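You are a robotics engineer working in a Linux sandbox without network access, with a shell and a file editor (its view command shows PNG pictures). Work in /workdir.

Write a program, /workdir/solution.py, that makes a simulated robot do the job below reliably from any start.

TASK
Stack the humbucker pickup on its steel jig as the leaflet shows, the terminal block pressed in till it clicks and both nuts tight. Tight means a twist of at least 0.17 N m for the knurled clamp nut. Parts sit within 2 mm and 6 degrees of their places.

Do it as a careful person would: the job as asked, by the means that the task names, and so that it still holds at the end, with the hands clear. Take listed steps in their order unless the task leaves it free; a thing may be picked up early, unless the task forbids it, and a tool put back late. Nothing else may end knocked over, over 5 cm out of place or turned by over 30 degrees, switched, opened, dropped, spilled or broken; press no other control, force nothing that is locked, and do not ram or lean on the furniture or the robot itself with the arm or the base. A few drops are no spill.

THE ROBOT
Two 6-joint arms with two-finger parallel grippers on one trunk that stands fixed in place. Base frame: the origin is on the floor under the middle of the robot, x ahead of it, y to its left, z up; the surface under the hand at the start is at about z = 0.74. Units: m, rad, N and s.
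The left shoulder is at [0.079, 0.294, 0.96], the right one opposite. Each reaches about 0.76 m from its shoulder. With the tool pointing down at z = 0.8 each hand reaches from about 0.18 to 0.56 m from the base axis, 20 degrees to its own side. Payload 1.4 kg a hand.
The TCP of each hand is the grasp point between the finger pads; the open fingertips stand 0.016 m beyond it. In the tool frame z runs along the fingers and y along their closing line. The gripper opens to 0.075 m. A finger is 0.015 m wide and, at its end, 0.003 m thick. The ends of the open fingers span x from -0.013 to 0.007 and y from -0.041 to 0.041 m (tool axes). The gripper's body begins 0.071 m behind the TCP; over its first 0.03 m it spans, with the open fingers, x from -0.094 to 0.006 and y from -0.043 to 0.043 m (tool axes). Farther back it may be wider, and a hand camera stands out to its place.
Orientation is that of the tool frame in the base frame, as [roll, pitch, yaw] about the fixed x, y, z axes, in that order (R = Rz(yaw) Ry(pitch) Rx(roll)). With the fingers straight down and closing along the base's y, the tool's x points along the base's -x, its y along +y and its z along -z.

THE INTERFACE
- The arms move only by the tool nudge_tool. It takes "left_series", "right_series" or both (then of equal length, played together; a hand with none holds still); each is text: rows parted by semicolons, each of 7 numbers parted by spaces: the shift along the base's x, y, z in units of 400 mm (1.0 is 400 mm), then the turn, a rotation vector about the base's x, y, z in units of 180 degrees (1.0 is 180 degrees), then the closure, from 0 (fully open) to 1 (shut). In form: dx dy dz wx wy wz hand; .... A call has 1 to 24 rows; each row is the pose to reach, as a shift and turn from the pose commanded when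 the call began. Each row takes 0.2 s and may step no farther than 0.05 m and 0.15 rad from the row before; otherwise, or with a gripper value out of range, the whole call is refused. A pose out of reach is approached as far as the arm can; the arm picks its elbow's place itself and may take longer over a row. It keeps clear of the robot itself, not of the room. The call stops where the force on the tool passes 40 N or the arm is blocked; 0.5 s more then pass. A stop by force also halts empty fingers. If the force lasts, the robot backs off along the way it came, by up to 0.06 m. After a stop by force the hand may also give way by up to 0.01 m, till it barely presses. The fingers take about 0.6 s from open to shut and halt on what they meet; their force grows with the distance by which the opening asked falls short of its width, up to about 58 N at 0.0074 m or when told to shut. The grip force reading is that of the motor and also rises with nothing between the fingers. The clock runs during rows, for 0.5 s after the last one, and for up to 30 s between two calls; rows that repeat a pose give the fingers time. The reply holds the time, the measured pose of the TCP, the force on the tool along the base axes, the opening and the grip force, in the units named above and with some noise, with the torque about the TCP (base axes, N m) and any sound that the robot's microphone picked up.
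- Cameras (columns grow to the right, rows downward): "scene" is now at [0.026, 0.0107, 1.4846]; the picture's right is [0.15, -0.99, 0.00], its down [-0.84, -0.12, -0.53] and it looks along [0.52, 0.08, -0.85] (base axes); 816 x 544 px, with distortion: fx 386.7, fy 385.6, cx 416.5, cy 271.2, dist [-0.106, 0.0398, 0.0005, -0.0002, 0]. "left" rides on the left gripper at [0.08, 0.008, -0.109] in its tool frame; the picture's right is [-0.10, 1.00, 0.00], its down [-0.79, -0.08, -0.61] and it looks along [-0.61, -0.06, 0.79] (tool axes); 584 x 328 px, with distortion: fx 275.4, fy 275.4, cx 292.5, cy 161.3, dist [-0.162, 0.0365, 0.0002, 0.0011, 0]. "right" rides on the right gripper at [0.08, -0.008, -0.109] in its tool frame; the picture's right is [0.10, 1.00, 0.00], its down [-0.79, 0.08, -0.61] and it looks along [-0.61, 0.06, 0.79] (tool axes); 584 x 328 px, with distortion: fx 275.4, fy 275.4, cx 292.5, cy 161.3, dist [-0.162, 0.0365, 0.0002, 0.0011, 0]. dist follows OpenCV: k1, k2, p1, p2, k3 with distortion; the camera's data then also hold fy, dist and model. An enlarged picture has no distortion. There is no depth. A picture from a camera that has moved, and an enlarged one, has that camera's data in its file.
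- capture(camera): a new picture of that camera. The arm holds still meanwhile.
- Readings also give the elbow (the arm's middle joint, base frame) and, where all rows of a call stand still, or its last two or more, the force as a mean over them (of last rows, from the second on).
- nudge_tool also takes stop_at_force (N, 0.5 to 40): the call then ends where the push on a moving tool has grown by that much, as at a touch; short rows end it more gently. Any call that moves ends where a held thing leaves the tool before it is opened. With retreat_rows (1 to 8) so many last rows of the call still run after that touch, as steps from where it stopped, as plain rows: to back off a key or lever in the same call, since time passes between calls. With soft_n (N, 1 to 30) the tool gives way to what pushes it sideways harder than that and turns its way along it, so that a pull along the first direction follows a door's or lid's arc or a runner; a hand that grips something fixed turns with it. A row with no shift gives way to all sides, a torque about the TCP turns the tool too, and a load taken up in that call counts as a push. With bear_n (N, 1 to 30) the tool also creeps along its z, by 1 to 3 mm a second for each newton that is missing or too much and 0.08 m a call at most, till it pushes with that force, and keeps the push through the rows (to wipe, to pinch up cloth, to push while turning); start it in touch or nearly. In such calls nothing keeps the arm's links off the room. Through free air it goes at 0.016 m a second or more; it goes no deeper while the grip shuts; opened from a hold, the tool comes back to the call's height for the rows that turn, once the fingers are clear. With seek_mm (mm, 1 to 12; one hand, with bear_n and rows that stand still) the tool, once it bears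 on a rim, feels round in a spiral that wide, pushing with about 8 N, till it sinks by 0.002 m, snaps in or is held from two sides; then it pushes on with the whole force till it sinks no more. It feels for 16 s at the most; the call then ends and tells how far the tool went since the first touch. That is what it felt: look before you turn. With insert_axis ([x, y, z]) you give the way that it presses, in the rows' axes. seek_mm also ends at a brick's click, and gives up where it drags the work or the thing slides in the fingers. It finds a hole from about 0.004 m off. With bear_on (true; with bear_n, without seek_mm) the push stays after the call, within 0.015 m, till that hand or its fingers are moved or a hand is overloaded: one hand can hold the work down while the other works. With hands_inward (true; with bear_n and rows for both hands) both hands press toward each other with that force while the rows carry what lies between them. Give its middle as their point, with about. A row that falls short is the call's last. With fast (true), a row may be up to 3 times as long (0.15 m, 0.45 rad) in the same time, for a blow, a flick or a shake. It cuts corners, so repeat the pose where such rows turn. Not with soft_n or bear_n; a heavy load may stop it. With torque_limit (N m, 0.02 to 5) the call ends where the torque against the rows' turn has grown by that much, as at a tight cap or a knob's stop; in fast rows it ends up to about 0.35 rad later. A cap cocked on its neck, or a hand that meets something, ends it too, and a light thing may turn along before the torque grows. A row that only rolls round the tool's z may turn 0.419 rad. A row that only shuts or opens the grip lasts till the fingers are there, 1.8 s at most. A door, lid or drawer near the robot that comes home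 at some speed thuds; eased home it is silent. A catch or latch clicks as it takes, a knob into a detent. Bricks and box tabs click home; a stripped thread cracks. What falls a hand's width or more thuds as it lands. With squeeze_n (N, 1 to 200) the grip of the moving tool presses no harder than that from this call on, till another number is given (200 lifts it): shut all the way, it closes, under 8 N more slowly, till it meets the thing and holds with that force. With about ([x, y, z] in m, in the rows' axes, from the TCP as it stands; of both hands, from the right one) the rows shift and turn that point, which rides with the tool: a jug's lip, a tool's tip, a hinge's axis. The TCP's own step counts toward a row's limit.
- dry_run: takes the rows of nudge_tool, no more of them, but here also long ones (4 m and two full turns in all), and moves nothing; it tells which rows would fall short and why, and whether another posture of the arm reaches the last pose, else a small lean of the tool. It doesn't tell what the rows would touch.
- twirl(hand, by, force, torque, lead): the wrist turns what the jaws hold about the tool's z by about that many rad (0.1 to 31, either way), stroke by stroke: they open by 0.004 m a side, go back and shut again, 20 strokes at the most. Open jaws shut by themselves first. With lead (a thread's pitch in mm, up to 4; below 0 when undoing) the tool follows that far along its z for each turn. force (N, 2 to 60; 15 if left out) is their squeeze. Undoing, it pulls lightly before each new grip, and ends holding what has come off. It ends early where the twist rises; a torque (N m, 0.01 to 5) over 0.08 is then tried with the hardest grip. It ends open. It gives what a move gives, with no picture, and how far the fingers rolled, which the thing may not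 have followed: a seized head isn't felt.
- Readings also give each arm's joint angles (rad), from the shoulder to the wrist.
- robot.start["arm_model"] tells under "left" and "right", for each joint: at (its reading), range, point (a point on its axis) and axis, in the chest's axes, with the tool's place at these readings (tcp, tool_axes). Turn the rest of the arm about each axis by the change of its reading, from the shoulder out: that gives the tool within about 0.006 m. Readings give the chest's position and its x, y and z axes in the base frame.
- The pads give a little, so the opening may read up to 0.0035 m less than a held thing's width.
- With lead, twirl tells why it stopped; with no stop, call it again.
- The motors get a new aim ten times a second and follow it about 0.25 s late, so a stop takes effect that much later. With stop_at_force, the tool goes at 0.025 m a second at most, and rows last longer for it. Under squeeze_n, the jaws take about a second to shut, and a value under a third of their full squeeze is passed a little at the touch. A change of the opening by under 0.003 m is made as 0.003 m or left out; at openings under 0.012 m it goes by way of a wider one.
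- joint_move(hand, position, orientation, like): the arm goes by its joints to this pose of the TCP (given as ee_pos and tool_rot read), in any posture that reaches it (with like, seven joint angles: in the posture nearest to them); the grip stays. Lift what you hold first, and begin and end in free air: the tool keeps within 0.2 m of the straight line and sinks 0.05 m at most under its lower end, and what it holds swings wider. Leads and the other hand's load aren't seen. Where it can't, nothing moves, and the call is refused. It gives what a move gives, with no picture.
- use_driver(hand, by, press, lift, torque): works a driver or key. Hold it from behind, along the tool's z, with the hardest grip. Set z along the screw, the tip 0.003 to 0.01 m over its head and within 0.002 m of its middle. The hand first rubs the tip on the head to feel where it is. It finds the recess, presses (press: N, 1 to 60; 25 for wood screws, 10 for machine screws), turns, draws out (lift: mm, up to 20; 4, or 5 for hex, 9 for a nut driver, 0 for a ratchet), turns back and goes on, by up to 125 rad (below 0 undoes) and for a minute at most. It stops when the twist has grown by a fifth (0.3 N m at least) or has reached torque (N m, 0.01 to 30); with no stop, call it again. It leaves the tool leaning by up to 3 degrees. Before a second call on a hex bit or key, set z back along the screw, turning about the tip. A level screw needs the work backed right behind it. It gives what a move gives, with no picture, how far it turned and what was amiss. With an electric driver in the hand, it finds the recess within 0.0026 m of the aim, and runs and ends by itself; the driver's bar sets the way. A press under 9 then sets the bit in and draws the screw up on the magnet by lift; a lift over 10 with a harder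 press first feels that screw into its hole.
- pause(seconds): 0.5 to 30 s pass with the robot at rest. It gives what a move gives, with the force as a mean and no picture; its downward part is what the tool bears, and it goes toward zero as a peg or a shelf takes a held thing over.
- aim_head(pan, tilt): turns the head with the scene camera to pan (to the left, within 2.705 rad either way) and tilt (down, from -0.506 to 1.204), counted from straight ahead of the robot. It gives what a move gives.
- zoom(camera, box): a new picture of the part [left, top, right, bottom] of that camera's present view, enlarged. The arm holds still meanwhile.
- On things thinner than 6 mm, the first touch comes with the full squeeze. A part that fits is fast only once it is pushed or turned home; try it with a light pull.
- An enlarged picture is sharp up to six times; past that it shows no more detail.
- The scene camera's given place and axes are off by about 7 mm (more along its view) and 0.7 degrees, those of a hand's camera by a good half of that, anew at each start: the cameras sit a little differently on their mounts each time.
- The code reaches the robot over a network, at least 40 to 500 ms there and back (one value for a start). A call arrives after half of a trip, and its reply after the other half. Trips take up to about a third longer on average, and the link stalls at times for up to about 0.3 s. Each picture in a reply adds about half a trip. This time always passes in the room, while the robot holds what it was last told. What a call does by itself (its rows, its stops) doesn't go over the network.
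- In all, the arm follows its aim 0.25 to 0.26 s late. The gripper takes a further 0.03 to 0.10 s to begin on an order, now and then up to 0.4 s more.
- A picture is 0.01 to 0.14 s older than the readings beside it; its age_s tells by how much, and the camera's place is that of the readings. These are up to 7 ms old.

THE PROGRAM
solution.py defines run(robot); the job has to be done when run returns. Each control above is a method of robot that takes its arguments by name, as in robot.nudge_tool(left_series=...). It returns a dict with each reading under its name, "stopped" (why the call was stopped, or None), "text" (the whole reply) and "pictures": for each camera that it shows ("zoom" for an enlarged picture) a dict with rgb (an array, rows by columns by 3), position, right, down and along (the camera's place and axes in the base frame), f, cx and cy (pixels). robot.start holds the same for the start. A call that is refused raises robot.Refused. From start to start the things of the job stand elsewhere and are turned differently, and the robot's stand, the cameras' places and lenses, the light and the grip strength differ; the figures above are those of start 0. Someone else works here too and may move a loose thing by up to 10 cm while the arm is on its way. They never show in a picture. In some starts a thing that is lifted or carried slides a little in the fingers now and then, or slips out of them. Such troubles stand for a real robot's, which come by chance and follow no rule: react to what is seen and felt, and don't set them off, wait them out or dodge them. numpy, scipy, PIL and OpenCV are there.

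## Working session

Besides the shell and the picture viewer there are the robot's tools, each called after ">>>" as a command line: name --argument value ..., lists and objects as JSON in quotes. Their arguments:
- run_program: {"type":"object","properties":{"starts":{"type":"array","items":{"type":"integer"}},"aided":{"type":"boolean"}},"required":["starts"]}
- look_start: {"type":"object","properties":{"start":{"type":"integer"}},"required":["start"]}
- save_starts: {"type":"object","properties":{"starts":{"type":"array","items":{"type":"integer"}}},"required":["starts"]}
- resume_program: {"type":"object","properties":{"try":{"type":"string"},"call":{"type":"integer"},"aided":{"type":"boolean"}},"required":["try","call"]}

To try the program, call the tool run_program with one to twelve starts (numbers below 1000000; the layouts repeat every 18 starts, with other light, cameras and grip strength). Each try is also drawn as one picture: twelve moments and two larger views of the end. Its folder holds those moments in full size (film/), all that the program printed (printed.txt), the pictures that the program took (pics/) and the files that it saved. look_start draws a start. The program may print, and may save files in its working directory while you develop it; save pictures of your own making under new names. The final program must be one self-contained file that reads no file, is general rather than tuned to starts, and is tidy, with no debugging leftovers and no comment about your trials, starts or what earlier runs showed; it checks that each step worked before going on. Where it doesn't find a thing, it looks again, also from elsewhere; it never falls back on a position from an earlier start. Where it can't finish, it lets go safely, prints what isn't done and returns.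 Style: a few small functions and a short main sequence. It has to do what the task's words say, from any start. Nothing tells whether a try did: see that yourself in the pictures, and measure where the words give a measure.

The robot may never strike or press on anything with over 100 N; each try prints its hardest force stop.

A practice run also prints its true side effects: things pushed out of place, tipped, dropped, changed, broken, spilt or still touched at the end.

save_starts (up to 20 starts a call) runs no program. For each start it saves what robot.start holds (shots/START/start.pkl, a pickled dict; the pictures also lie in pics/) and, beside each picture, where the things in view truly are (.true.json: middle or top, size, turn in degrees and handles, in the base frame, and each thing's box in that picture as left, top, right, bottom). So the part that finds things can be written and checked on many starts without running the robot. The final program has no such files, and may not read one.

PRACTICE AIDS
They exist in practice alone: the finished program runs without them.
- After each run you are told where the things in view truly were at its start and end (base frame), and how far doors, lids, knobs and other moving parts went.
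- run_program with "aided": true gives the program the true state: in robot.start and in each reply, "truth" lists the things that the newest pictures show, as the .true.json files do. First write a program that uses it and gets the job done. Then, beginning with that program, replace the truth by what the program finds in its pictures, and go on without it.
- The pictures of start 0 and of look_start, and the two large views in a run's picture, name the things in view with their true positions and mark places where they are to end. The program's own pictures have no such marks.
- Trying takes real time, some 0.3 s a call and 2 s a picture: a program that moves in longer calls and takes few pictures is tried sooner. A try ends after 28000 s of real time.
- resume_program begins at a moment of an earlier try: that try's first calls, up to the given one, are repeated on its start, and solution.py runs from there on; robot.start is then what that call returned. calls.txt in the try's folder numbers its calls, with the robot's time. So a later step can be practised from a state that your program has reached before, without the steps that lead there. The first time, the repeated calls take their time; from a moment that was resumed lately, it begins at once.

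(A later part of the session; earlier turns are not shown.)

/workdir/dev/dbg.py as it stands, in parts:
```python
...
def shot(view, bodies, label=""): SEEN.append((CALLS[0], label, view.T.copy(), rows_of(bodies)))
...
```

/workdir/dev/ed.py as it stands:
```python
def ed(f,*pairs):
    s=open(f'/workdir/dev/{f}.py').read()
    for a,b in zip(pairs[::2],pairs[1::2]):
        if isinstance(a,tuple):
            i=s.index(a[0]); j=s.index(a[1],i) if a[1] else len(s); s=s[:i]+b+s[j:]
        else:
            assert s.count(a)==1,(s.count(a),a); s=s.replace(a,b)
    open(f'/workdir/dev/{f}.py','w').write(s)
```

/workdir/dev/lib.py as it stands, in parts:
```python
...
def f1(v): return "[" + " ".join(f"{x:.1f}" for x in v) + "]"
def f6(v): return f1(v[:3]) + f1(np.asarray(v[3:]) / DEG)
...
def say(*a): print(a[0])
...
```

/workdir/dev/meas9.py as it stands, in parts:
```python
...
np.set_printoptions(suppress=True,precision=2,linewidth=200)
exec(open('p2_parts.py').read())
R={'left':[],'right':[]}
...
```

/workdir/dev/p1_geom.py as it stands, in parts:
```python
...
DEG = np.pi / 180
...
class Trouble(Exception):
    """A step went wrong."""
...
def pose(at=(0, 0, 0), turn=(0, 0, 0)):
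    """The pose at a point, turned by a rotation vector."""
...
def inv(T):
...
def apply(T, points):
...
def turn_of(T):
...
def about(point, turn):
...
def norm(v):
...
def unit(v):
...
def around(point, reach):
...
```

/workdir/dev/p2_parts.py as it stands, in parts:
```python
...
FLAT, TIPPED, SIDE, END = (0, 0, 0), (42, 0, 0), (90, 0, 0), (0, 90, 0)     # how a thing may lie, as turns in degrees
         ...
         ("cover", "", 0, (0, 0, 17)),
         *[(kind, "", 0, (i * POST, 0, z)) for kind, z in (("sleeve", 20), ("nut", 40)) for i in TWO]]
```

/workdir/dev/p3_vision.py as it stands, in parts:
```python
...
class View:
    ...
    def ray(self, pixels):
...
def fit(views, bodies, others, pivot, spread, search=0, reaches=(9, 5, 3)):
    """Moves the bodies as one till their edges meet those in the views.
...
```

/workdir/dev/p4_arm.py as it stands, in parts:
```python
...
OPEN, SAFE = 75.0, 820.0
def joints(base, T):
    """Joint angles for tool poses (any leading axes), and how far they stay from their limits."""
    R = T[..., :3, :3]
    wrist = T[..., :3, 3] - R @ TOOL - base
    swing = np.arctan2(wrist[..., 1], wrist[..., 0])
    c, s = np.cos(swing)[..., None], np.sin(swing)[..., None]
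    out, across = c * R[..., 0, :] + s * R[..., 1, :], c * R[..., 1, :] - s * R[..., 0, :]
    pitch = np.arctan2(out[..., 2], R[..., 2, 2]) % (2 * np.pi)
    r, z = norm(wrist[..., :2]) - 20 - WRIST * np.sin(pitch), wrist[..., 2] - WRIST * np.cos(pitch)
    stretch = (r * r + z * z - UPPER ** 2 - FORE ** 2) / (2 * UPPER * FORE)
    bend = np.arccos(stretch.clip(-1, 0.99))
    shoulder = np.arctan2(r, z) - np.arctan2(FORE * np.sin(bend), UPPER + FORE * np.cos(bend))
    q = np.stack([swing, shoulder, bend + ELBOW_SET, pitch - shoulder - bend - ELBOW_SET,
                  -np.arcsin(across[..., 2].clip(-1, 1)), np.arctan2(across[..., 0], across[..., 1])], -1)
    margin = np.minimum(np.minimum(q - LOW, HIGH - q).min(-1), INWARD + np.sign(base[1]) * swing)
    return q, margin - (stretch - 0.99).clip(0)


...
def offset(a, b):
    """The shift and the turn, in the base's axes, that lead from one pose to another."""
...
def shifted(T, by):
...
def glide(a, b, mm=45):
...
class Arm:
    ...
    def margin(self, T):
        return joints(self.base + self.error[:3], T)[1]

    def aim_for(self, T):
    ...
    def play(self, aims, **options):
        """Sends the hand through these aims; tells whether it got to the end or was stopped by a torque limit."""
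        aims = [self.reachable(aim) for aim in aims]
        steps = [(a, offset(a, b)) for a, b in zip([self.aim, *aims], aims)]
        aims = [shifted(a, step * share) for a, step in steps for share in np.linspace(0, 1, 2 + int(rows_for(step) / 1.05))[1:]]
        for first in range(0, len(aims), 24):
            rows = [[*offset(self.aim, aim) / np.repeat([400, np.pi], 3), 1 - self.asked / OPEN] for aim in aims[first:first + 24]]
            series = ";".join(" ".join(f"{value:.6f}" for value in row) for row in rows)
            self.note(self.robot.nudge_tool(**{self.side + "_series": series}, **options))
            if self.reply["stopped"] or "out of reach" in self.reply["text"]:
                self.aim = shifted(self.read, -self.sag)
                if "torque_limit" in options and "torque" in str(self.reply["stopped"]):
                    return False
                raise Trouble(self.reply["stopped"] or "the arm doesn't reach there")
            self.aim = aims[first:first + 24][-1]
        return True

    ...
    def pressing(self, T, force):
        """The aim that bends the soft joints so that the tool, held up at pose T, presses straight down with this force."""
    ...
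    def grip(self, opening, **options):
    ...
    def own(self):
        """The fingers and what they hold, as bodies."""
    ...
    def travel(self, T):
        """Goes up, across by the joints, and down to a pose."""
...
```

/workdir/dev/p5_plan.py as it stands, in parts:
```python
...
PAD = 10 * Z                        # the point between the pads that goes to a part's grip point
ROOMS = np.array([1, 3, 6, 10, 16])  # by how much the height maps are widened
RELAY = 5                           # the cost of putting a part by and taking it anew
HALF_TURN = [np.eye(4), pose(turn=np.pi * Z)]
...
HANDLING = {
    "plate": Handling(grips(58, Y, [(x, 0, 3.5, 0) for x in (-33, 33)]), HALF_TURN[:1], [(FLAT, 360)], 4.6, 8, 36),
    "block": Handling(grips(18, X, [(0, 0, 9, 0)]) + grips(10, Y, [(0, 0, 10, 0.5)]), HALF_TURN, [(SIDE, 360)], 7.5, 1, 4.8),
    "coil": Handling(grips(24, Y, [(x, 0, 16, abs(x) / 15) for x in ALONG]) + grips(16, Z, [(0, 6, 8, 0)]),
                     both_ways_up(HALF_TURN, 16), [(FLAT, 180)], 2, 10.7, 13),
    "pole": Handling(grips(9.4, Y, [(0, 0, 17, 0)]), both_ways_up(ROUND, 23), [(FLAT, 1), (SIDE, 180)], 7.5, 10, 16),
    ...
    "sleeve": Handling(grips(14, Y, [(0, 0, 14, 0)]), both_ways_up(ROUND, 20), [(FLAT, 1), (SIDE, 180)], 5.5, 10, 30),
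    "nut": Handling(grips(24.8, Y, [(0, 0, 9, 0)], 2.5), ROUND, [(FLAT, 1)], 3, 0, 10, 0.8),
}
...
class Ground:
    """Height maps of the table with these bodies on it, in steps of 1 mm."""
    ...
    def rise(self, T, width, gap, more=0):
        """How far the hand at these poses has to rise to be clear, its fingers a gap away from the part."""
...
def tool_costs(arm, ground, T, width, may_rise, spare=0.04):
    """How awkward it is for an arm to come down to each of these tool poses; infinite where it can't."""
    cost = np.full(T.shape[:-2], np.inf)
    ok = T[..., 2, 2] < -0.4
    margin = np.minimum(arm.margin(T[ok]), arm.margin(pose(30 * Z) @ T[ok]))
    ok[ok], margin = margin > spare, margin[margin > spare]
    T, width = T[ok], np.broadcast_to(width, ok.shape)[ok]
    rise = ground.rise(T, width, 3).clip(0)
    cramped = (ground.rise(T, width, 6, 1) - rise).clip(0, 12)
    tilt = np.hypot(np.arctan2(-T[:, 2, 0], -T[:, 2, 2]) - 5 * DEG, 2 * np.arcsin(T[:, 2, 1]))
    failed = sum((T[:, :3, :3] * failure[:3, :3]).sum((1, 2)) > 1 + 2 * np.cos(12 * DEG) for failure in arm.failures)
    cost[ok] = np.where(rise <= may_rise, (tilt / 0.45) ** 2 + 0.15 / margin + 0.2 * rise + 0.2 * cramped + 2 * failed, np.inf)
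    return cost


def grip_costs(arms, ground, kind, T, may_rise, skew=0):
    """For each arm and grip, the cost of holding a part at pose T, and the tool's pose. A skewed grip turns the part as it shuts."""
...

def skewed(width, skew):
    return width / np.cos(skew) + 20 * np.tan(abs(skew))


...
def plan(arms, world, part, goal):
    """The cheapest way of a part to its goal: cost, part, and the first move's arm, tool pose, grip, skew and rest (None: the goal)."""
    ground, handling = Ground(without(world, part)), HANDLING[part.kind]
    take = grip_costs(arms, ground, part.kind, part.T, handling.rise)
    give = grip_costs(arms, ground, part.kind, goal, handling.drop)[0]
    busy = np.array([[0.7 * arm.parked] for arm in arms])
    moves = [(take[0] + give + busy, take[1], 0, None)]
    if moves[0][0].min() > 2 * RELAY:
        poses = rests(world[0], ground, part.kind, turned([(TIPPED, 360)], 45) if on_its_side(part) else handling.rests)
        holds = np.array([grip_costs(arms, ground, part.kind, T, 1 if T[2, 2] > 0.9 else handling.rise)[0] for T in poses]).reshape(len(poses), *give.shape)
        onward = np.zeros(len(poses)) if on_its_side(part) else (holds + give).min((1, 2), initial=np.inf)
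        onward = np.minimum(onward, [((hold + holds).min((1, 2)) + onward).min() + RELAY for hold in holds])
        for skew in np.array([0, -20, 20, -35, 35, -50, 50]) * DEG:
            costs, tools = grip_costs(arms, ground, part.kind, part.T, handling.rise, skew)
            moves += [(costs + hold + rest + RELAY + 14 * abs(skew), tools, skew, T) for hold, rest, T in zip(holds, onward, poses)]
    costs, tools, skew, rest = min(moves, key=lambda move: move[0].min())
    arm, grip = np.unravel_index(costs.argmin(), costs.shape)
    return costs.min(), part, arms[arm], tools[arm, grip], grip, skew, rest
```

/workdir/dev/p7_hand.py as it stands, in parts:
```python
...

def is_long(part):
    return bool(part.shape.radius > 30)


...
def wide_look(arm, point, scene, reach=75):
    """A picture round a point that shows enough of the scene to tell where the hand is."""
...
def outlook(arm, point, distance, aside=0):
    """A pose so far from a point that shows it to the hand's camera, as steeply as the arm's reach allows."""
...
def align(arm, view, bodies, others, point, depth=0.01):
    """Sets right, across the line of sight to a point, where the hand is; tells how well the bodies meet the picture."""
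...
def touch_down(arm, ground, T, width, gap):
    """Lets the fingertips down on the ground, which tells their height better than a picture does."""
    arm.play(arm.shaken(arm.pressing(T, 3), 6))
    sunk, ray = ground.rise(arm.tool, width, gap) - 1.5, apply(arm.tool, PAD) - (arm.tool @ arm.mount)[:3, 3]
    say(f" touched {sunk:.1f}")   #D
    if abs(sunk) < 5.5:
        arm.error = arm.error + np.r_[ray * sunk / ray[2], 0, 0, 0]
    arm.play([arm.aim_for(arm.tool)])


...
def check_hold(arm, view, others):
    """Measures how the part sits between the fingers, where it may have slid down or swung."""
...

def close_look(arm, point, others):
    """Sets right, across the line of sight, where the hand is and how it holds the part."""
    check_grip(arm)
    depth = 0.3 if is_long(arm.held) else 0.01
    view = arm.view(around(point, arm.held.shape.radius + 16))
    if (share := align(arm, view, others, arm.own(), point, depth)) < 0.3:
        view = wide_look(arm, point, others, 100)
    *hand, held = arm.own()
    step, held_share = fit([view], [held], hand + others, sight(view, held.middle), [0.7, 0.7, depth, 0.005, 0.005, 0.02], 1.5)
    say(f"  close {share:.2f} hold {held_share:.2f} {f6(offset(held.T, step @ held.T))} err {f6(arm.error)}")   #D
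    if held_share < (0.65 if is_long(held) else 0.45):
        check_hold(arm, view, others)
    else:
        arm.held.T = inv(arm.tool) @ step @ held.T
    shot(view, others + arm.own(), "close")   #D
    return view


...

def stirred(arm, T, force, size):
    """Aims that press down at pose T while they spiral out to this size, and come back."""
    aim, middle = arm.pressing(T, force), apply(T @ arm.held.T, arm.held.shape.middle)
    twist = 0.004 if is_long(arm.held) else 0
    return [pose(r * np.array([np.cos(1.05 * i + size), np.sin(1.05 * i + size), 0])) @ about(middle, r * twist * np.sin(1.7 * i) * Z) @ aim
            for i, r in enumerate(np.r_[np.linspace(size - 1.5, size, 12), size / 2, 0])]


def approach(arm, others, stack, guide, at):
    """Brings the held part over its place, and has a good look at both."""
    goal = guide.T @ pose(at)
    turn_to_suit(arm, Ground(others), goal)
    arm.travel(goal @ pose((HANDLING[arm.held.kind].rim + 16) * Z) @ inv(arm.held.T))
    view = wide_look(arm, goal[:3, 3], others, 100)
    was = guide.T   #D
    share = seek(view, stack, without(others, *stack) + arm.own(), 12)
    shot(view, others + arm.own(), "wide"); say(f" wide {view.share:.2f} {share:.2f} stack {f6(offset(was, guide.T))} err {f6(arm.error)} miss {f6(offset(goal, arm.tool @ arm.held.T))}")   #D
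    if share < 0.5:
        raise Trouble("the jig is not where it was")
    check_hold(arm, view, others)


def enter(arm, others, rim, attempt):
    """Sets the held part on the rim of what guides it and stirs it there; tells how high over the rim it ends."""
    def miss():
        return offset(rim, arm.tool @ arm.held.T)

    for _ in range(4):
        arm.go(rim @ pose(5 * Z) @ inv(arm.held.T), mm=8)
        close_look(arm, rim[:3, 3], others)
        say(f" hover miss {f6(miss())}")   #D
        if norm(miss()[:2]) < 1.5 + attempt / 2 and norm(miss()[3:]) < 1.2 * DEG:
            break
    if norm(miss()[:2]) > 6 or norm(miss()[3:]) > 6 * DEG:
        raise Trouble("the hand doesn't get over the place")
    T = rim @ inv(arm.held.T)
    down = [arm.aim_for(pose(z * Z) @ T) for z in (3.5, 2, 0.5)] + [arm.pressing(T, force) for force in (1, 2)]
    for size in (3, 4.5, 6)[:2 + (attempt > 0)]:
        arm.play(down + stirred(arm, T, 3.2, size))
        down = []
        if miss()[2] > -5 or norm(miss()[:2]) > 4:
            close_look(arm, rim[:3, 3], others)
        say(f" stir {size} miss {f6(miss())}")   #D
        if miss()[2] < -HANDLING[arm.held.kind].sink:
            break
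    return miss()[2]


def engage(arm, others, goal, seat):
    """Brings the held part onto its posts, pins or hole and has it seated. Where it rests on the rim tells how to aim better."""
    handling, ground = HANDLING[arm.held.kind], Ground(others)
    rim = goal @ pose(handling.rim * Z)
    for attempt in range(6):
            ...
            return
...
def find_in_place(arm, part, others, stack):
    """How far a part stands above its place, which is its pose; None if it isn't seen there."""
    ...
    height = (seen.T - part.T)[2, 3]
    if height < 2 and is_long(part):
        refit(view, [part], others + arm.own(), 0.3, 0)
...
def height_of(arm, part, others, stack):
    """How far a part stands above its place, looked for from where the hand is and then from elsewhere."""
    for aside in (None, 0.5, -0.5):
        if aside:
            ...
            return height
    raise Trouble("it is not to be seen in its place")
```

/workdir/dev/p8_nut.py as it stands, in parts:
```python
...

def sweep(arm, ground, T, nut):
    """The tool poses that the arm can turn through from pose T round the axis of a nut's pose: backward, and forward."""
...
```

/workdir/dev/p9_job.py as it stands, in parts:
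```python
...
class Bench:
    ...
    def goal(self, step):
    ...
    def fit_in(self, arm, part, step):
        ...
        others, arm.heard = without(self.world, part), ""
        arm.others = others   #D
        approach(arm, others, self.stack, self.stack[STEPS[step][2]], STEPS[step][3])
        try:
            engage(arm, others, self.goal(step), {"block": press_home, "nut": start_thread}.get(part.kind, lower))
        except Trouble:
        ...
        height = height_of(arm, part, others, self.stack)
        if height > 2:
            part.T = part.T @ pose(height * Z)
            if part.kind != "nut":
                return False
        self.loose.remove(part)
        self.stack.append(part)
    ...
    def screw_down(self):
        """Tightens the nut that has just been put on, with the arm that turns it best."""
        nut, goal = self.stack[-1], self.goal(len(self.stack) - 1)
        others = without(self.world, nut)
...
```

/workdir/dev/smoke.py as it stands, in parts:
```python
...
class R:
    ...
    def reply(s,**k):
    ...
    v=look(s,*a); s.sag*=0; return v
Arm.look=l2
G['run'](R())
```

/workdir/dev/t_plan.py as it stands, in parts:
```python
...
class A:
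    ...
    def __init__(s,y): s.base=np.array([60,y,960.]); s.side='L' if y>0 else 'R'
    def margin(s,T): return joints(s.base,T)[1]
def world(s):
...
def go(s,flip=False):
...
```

```bash
cd /workdir/dev; export OMP_NUM_THREADS=1 OPENBLAS_NUM_THREADS=1; mkdir -p old7; cp p[0-9]_*.py old7/; python - <<'E'
from ed import ed
ed('p2_parts', '("nut", 40))', '("nut", 45))')
ed('p4_arm',
 "    return q, margin - (stretch - 0.99).clip(0)\n", "    return q, np.minimum(margin, 0.43 * (0.99 - stretch))\n",
 '''        return joints(self.base + self.error[:3], T)[1]
''', '''        """How far the joints, as the motors count them, stay from their limits at these true poses."""
        error = self.errors[-1][-1] if self.errors else self.error
        read = pose(turn=-error[3:]) @ T
        read[..., :3, 3] = T[..., :3, 3] - error[:3]
        return joints(self.base, read)[1]
''',
 "self.aim = shifted(self.read, -self.sag)", "self.aim = self.read")
ed('p5_plan',
 "[(SIDE, 360)], 7.5, 1, 4.8),", "[(SIDE, 360)], 7.5, 1, 4.8, 1.2),",
 "[(FLAT, 1)], 3, 0, 10, 0.8),", "[(FLAT, 1)], 3, 0, 5),",
 "    ok = T[..., 2, 2] < -0.4\n", "    ok = (T[..., 2, 2] < -0.4) & (T[..., 0, :] @ arm.mount[:, 3] > TRUNK)\n",
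 "RELAY = 5 ", "TRUNK = 205                         # a hand's camera stays farther ahead than this\nRELAY = 5 ",
 "def skewed(width, skew):", '''def grazing(tools):
    """The cost of tool poses from which the hand's camera looks nearly level, and so tells distances badly."""
    return 20 * (0.77 + tools[..., 2, 2]).clip(0)


def skewed(width, skew):''',
 '''    take = grip_costs(arms, ground, part.kind, part.T, handling.rise)
    give = grip_costs(arms, ground, part.kind, goal, handling.drop)[0]
    busy = np.array([[0.7 * arm.parked] for arm in arms])
    moves = [(take[0] + give + busy, take[1], 0, None)]
''', '''    give, tools = grip_costs(arms, ground, part.kind, goal, handling.drop)
    give += 3 * grazing(tools)
    take, tools = grip_costs(arms, ground, part.kind, part.T, handling.rise)
    moves = [(take + grazing(tools) + give + [[0.7 * arm.parked] for arm in arms], tools, 0, None)]
''',
 "moves += [(costs + hold + rest + RELAY + 14 * abs(skew), tools, skew, T) for hold, rest, T in zip(holds, onward, poses)]",
 "costs += grazing(tools) + RELAY + 14 * abs(skew)\n            moves += [(costs + hold + later, tools, skew, T) for hold, later, T in zip(holds, onward, poses)]")
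ed('p7_hand',
 ('    sunk, ray = ground.rise', '    arm.play([arm.aim_for(arm.tool)])'), '''    sunk, ray = ground.rise(arm.tool, width, gap) - 1.5, unit(apply(arm.tool, PAD) - (arm.tool @ arm.mount)[:3, 3])
    say(f" touched {sunk:.1f}")   #D
    if abs(sunk) < 5.5:
        arm.error = arm.error + np.r_[ray * ray[2] * sunk / (ray[2] ** 2 + 0.1), 0, 0, 0]
''',
 '''    if held_share < (0.65 if is_long(held) else 0.45):
        check_hold(arm, view, others)
    else:
        arm.held.T = inv(arm.tool) @ step @ held.T
''', '''    if held_share > (0.65 if is_long(held) else 0.45):
        arm.held.T = inv(arm.tool) @ step @ held.T
    elif not touching:
        check_hold(arm, view, others)
''',
 "def close_look(arm, point, others):", "def close_look(arm, point, others, touching=False):",
 ('def stirred(', 'def approach('), '''def stirred(arm, T, force, size):
    """Aims that come to press down at pose T, spiral out to this size and come back; wide ones also peck."""
    middle, twist = apply(T @ arm.held.T, arm.held.shape.middle), 0.004 * is_long(arm.held)
    pressed = arm.pressing(T, force), arm.pressing(T, force if size <= 3 else 0)
    late = offset(pressed[0], arm.aim)
    return [pose(r * np.array([np.cos(1.05 * i + size), np.sin(1.05 * i + size), 0])) @ about(middle, r * twist * np.sin(1.7 * i) * Z)
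            @ shifted(pressed[i % 3 == 1 and i < 15], late * max(0, 1 - (i + 1) / 7))
            for i, r in enumerate(np.r_[np.linspace(size / 3, size, 16), size / 2, 0])]


''',
 ('    T = rim @ inv(arm.held.T)\n    down =', 'def engage('), '''    T = rim @ inv(arm.held.T)
    down = [arm.aim_for(pose(z * Z) @ T) for z in (3.5, 2, 0.5)] + [arm.pressing(T, 1)]
    arm.play(down)
    for size in (3, 4, 5.5):
        arm.play(stirred(arm, T, 3.2, size))
        if miss()[2] > -5 or norm(miss()[:2]) > 4:
            close_look(arm, rim[:3, 3], others, True)
        say(f" stir {size} miss {f6(miss())}")   #D
        if norm(miss()[:2]) > 6:
            return 0
        if miss()[2] < -HANDLING[arm.held.kind].sink:
            break
        T = pose(-miss()[:3] * [1, 1, 0]) @ T
    return miss()[2]


''',
 ('    for aside in (None, 0.5, -0.5):', "    raise Trouble(\"it is not to be seen in its place\")"), '''    steep = unit((arm.tool @ arm.mount)[:3, 3] - part.top)[2] > 0.45
    for aside in (None if steep else 0, 0.5, -0.5):
        if aside is not None:
            arm.asked = OPEN
            arm.travel(outlook(arm, part.top, 50, aside))
        if (height := find_in_place(arm, part, others, stack)) is not None:
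            return height
''',
 "    if height < 2 and is_long(part):", "    if height < SEATED and is_long(part):",
 "def is_long(part):", "SEATED = 2.6                        # a part that is seen higher over its place than this is stuck\n\n\ndef is_long(part):")
ed('p9_job',
 '        arm.others = others   #D\n', '',
 '{"block": press_home, "nut": start_thread}.get(part.kind, lower)', 'press_home if part.kind == "block" else lower',
 '''        if height > 2:
            part.T = part.T @ pose(height * Z)
            if part.kind != "nut":
                return False
''', '''        if height > SEATED:
            part.T = part.T @ pose(height * Z)
            return False
''',
 "nut, goal = self.stack[-1], self.goal(len(self.stack) - 1)", "nut, goal = self.stack[-1], self.goal(len(self.stack) - 1) @ pose(-THREAD * Z)")
ed('p8_nut', ('def sweep(', None), '''THREAD = 5                          # how far a nut has to be screwed down from where it drops to on its post


def sweep(arm, ground, T, nut):
    """The tool poses that the arm can turn through from pose T round the axis of a nut's pose: backward, and forward."""
    ways = [np.array([about(nut[:3, 3], sense * a * nut[:3, 2]) @ T for a in np.arange(0, 5.5, 0.125)]) for sense in (1, -1)]
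    return [list(way[:np.argmin((arm.margin(way) > 0.06) & (ground.rise(way, 25, 7) < 3))]) for way in ways]


def stroke(arm, ground, nut):
    """The tool poses of a long forward stroke on a nut, with the wrist as nearly over it as may be."""
    yaw, strokes = np.arctan2(*(nut[:3, 3] - arm.base)[1::-1]), []
    for tilt in range(15, 51, 5):
        T = pose(apply(nut, 10 * Z), yaw * Z) @ pose(turn=(180 - tilt) * DEG * Y) @ pose(-PAD)
        back, forth = sweep(arm, ground, T, nut)
        strokes.append((min(len(back), 13) + min(len(forth), 13) - tilt / 5, back[12:0:-1] + forth[:13]))
    return max(strokes, key=lambda found: found[0])[1]


def nut_height(arm, nut, goal, others):
    """Looks at a nut between the open fingers; its pose is set right."""
    view = arm.view(around(nut.middle, 40))
    s = align(arm, view, others + [nut], arm.own(), nut.middle)
    motion, share = fit([view], [nut], others + arm.own(), nut.T, [0.15, 0.15, 1, 0.005, 0.005, 0.005], 1)
    off = offset(goal, motion @ nut.T)
    nut.T = goal @ pose(off[2] * Z)
    shot(view, others + [nut] + arm.own(), "nut"); say(f"  nut {s:.2f} {share:.2f} h {off[2]:.2f} {f6(off)} err {f6(arm.error)}")   #D
    return off[2]


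def tighten(arm, nut, goal, others):
    ground = Ground(others)
    way = stroke(arm, ground, nut.T)
    arm.asked = 39
    arm.travel(pose(25 * Z) @ way[0])
    wide_look(arm, nut.middle, others, 100)
    hard = False
    for n in range(30):
        way = stroke(arm, ground, nut.T)
        for _ in range(3):
            arm.go(way[0], mm=8)
            height = nut_height(arm, nut, goal, others)
            if norm(offset(way[0], arm.tool)[:3]) < 3:
                break
        arm.grip(0, squeeze_n=200 if hard else 12)
        r0, M0, w = arm.read, arm.reply[arm.side + '_moment'], arm.opening
        if hard:
            limit, log = 0.55 if sum(b.kind == "nut" and abs(b.T[2, 3] - goal[2, 3]) < 8 for b in others) == 0 else 1.3, []
            for a, b in zip(way, way[1:]):
                for share in (1 / 3, 2 / 3, 1):
                    arm.play([arm.pressing(shifted(a, offset(a, b) * share), 0.5)] * 4)
                    log.append(arm.reply[arm.side + '_moment'][2])
                    say(f" twist read {turn_of(arm.read @ inv(r0))[2] / DEG:.1f} M {arm.reply[arm.side + '_moment']} F {arm.reply[arm.side + '_contact_force']} w {arm.opening:.1f} {arm.heard}")   #D
                    if np.mean(log[-2:]) > limit or "crack" in arm.heard:
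                        break
                else:
                    continue
                break
            say(" twist " + " ".join(f"{100 * m:.0f}" for m in log), 1)   #D
            arm.play([arm.aim_for(arm.tool)] * 4)
            say(f" relax {turn_of(arm.read @ inv(r0))[2] / DEG:.1f} M {arm.reply[arm.side + '_moment']}")   #D
            arm.grip(39)
            nut_height(arm, nut, goal, others)
            break
        done = arm.play([arm.pressing(T, 1.5) for T in way[1:]], torque_limit=0.15)
        say(f" stroke {n} of {len(way)} h {height:.2f} w {w:.1f} {arm.opening:.1f} turned {turn_of(arm.read @ inv(r0))[2] / DEG:.0f} pad {f1(apply(arm.tool, PAD) - nut.T[:3, 3])} M {M0} {arm.reply[arm.side + '_moment']} F {arm.reply[arm.side + '_contact_force']}", not done)   #D
        hard = not done and height < 1.2 or n > 17
        arm.grip(39)
        at = np.argmin([norm(offset(T, arm.tool)[3:]) for T in way])
        arm.play([arm.aim_for(T) for T in way[at::-1]])
    arm.play(glide(arm.aim, pose(28 * Z) @ arm.aim, 8))
''')
E
sed -i 's/    def margin(s,T): return joints(s.base,T)\[1\]/    mount=pose([80,0,-109])\n    def margin(s,T): return joints(s.base,T)[1]/' t_plan.py; time python t_plan.py
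```

```text
0: bl L35c32 L-35>55 | pos R50/-10c21 L20>20 | 19s
1: bl L30s20c39 L-35>55 | coc L-25s-20c20 L10>10 | pos R11c24 L50 L20>20 | nu R40c7>40 | 21s
2: bl R35c34 L-35>56 | coc L40c10>41 | co R20c6>21 | 12s
3: bl L40s35c43 L-35>55 | coc L35s20c18 L10>10 | pob R50c19 L0>0 | pob R50c19 L0>0 | pob R5c23 L50 L-0>0 | sl R40c7>40 | 28s
4: bl L20c29 L-35>55 | cob L0c10>-0 | pob R40c8>40 | pos R35c6>35 | pos R50c21 L25>25 | co R35s-20c20 L20>20 | sl R45c16>45 | sl L50c20 L30>30 | nu FAIL[684.9 15.1 756.9][1.0 -0.1 -0.0] | 24s
5: bl L20c30 L-35>55 | coc L30c7>40 | pob R35c6>35 | pob R-35c17 L0>0 | pos R40c8>40 | pos R40c7>40 | pos R35c7>35 | co R40c8>40 | 16s
6: bl L20c30 L-35>55 | pob R50/-10c21 L5>5 | pos L50c20 L20>20 | sl R45c12>45 | 26s
7: bl L30c32 L-35>55 | coc L40s-50c37T L5>5 | cob L15/-37c13>15 | pob L50c19 L-0>0 | pob R50/-10c21 L-0>0 | pos L50c21 L20>20 | co R-20s-20c19 L15>15 | 31s
8: bl L25c30 R-35>53 | cob L31/-18c7>25 | pob R6c23 L50 L0>2 | 18s
9: bl R35s20c38 L-35>55 | pob R-34c12>45 | pob R50c20 L0>0 | 22s
10: bl R45s-20c43 L-35>55 | pos R-35c16 L10>10 | nu R40c6>40 | 17s
11: bl L20c31 L-35>55 | cob L40/13s-20c21 L0>-0 | pob L35c6>35 | pob R35c6>35 | pos L35c6>35 | pos L50c18 L-0>0 | co R40c9>40 | sl L40c6>40 | nu R40c6>40 | 18s
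12: bl L-20c35 L-35>56 | coc L45c27T L5>9 | pob L35c8>35 | pos L35c6>35 | co L35c9>39 | 12s
13: bl R40c36 L-35>55 | coc L-25s20c18 L5>5 | pos R-35c16 L-0>0 | pos L-35c18 L-0>0 | co R40c10>40 | 22s
14: bl L15c29 L-35>55 | coc L40c8>40 | pob R-35c16 L-0>0 | pob R-35c19 L0>0 | pos R36c6>35 | co R40s-20c20 L15>15 | nu L48c15>47 | 23s
15: bl L-5s-20c34 L-35>55 | coc L40s-50c38T L5>5 | pob R35c6>35 | pob L50/-10c21 L0>0 | pos R-0c23 L50 L0>0 | co R30c7>30 | 27s
16: bl L15c31 L-35>55 | coc L34c12>45 | co L35c8>35 | 11s
17: bl L0c31 L-35>56 | co R35c9>34 | nu L40c7>39 | 11s
real	3m1.609s
user	5m47.121s
sys	0m9.759s
```

```bash
cd /workdir/dev; export OMP_NUM_THREADS=1 OPENBLAS_NUM_THREADS=1; python - <<'E'
from ed import ed
ed('p5_plan', "def tool_costs(arm, ground, T, width, may_rise, spare=0.04):", "def tool_costs(arm, ground, T, width, may_rise):",
 "ok[ok], margin = margin > spare, margin[margin > spare]", "ok[ok], margin = margin > 0.004, margin[margin > 0.004]")
ed('p7_hand', "arm.width, handling.drop + 6, 0)", "arm.width, handling.drop + 6)")
E
python t_plan.py 4 7 14 9; python build.py && python smoke.py 0 | tail -5; python smoke.py 4 1 0.03 | tail -8
```

```text
4: bl L20c29 L-35>55 | cob L-5c8>-5 | pob R40c8>40 | pos R35c6>35 | pos R50c21 L25>25 | co R35s-20c20 L20>20 | sl R45c16>45 | sl L45c20>45 | nu R52c28 L25>25 | 26s
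7: bl L30c32 L-35>55 | coc L40s-50c37T L5>5 | cob L15/-37c13>15 | pob L50c19 L-0>0 | pob R50/-10c21 L-0>0 | pos L50c21 L20>20 | co R-20s-20c19 L15>15 | 34s
14: bl L15c29 L-35>55 | coc L40c8>40 | pob R-35c16 L-0>0 | pob R-35c19 L0>0 | pos R36c6>35 | co R40s-20c20 L15>15 | nu L48c15>47 | 24s
9: bl R35s20c38 L-35>55 | pob R-34c12>45 | pob R50c20 L0>0 | 23s
1709 lines
361   ! [] snap
390 TROUBLE block: it doesn't go in t933
401   ! [] snap
441   ! [] snap
444 TROUBLE block: it doesn't go in t1063
269 TROUBLE plate: it doesn't go in t649
277 1 plate  at [497.7 263.7 766.1] left cost 9 tilt 20 skew 0 rest False t676
281   ! [] snap
318 TROUBLE plate: it doesn't go in t766
321   ! [] snap
326 1 plate  at [497.7 263.7 766.1] left cost 9 tilt -30 skew 0 rest False t791
361   ! [] snap
371 TROUBLE plate: it doesn't go in t891Traceback (most recent call last):
  File "solution.py", line 1635, in insist
    work()
    ~~~~^^
  File "solution.py", line 1579, in place
    elif self.fit_in(arm, self.taken, step):
         ~~~~~~~~~~~^^^^^^^^^^^^^^^^^^^^^^^
  File "solution.py", line 1588, in fit_in
    engage(arm, others, self.goal(step), press_home if part.kind == "block" else lower)
    ~~~~~~^^^^^^^^^^^^^^^^^^^^^^^^^^^^^^^^^^^^^^^^^^^^^^^^^^^^^^^^^^^^^^^^^^^^^^^^^^^^^
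  File "solution.py", line 1323, in engage
    raise Trouble("it doesn't go in")
s.Trouble: it doesn't go in

During handling of the above exception, another exception occurred:

Traceback (most recent call last):
  File "/workdir/dev/smoke.py", line 40, in <module>
    G['run'](R())
    ~~~~~~~~^^^^^
  File "solution.py", line 1657, in run
    if not bench.insist(kind, bench.place) or kind == "nut" and not bench.insist("tighten", bench.screw_down):
           ~~~~~~~~~~~~^^^^^^^^^^^^^^^^^^^
  File "solution.py", line 1637, in insist
    say(f"TROUBLE {name}: {trouble}", 1); self.count = getattr(self, "count", 0) + 1; assert self.count < 7   #D
                                                                                             ^^^^^^^^^^^^^^
AssertionError
Traceback (most recent call last):
  File "solution.py", line 1635, in insist
    work()
    ~~~~^^
  File "solution.py", line 1579, in place
    elif self.fit_in(arm, self.taken, step):
         ~~~~~~~~~~~^^^^^^^^^^^^^^^^^^^^^^^
  File "solution.py", line 1588, in fit_in
    engage(arm, others, self.goal(step), press_home if part.kind == "block" else lower)
    ~~~~~~^^^^^^^^^^^^^^^^^^^^^^^^^^^^^^^^^^^^^^^^^^^^^^^^^^^^^^^^^^^^^^^^^^^^^^^^^^^^^
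  File "solution.py", line 1323, in engage
    raise Trouble("it doesn't go in")
s.Trouble: it doesn't go in

During handling of the above exception, another exception occurred:

Traceback (most recent call last):
  File "/workdir/dev/smoke.py", line 40, in <module>
    G['run'](R())
    ~~~~~~~~^^^^^
  File "solution.py", line 1657, in run
    if not bench.insist(kind, bench.place) or kind == "nut" and not bench.insist("tighten", bench.screw_down):
           ~~~~~~~~~~~~^^^^^^^^^^^^^^^^^^^
  File "solution.py", line 1637, in insist
    say(f"TROUBLE {name}: {trouble}", 1); self.count = getattr(self, "count", 0) + 1; assert self.count < 7   #D
                                                                                             ^^^^^^^^^^^^^^
AssertionError
```

```bash
cd /workdir/dev; export OMP_NUM_THREADS=1 OPENBLAS_NUM_THREADS=1; sed -i "s/^Arm.look=l2/Arm.look=l2\nArm.pressing=lambda s,T,f: pose(-f*Z\/0.45)@s.aim_for(T)/" smoke.py; python smoke.py 0 2>&1 | grep -v snap | tail -8 | cut -c1-200 & python smoke.py 4 1 0.01 2>&1 | grep -v snap | tail -8 | cut -c1-200; wait
```

```text
719  stroke 9 of 25 h 5.00 w 24.8 24.8 turned -172 pad [0.0 0.0 6.7] M [0, 0, 0] [0, 0, 0] F [0, 0, 0]
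726   ! the torque has grown 
726  stroke 10 of 25 h 5.00 w 24.8 24.8 turned -172 pad [0.0 0.0 6.7] M [0, 0, 0] [0, 0, 0] F [0, 0, 0]
733   ! the torque has grown 
733  stroke 11 of 25 h 5.00 w 24.8 24.8 turned -172 pad [0.0 0.0 6.7] M [0, 0, 0] [0, 0, 0] F [0, 0, 0]
747   ! the torque has grown 
747  stroke 13 of 25 h 5.00 w 24.8 24.8 turned -172 pad [0.0 0.0 6.7] M [0, 0, 0] [0, 0, 0] F [0, 0, 0]
860  twist 0 0 0 0 0 0 0 0 0 0 0 0 0 0 0 0 0 0 0 0 0 0 0 0 0 0 0 0 0 0 0 0 0 0 0 0 0 0 0 0 0 0 0 0 0 0 0 0 0 0 0 0 0 0 0 0 0 0 0 0 0 0 0 0 0 0 0 0 0 0 0 0
    ~~~~~~~~^^^^^
  File "solution.py", line 1657, in run
    if not bench.insist(kind, bench.place) or kind == "nut" and not bench.insist("tighten", bench.screw_down):
           ~~~~~~~~~~~~^^^^^^^^^^^^^^^^^^^
  File "solution.py", line 1637, in insist
    say(f"TROUBLE {name}: {trouble}", 1); self.count = getattr(self, "count", 0) + 1; assert self.count < 7   #D
                                                                                             ^^^^^^^^^^^^^^
AssertionError
```

```bash
cd /workdir/dev; export OMP_NUM_THREADS=1 OPENBLAS_NUM_THREADS=1; python smoke.py 4 1 0.0 2>&1 | grep -v "snap\|placed\|stroke\|torque" | head -40 | cut -c1-160
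```

```text
14 1 plate  at [497.7 263.7 766.1] left cost 6 tilt -20 skew 0 rest False t44
42 2 block  at [594.5 199.1 756.0] left cost 31 tilt 25 skew 0 rest [417.1 103.1 745.0] t115
87 3 coil cream at [674.1 330.9 759.4] left cost 7 tilt 35 skew 0 rest False t215
109 4 coil black at [596.3 282.6 759.0] left cost 17 tilt -10 skew -20 rest [375.2 210.3 740.0] t265
142 5 pole brass at [465.7 53.1 762.5] left cost 5 tilt 25 skew 0 rest False t337
275 12 pole steel at [449.4 -220.5 744.7] right cost 20 tilt 50 skew 0 rest [372.0 -64.7 740.0] t604
317 13 cover  at [621.1 -165.7 760.9] right cost 21 tilt 40 skew -20 rest [372.7 -9.7 740.0] t702
333 13 cover  at [372.7 -9.7 749.8] left cost 6 tilt 25 skew 0 rest False t748
358 14 sleeve  at [683.9 -35.1 761.0] right cost 20 tilt 50 skew 0 rest False t814
382 15 sleeve  at [699.1 52.5 761.0] left cost 32 tilt 50 skew -35 rest [413.9 99.9 740.0] t881
426 16 nut  at [678.0 101.6 756.9] left cost 10 tilt 42 skew 0 rest False t993
622  twist 0 0 0 0 0 0 0 0 0 0 0 0 0 0 0 0 0 0 0 0 0 0 0 0 0 0 0 0 0 0 0 0 0 0 0 0 0 0 0 0 0 0 0 0 0 0 0 0
626 17 nut  at [702.8 6.7 756.9] left cost inf tilt -90 skew 0 rest False t1409
626 TROUBLE nut: there is no way to take it to its place t1409
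631 17 nut  at [702.8 6.7 756.9] left cost inf tilt -90 skew 0 rest False t1425
631 TROUBLE nut: there is no way to take it to its place t1425
631 17 nut  at [702.8 6.7 756.9] left cost inf tilt -90 skew 0 rest False t1425
631 TROUBLE nut: there is no way to take it to its place t1425
631 17 nut  at [702.8 6.7 756.9] left cost inf tilt -90 skew 0 rest False t1425
631 TROUBLE nut: there is no way to take it to its place t1425
631 17 nut  at [702.8 6.7 756.9] left cost inf tilt -90 skew 0 rest False t1425
631 TROUBLE nut: there is no way to take it to its place t1425
631 17 nut  at [702.8 6.7 756.9] left cost inf tilt -90 skew 0 rest False t1425
631 TROUBLE nut: there is no way to take it to its place t1425
631 17 nut  at [702.8 6.7 756.9] left cost inf tilt -90 skew 0 rest False t1425
631 TROUBLE nut: there is no way to take it to its place t1425
Traceback (most recent call last):
  File "solution.py", line 1635, in insist
    work()
    ~~~~^^
  File "solution.py", line 1571, in place
    raise Trouble("there is no way to take it to its place")
s.Trouble: there is no way to take it to its place

During handling of the above exception, another exception occurred:

Traceback (most recent call last):
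  File "/workdir/dev/smoke.py", line 41, in <module>
    G['run'](R())
    ~~~~~~~~^^^^^
```

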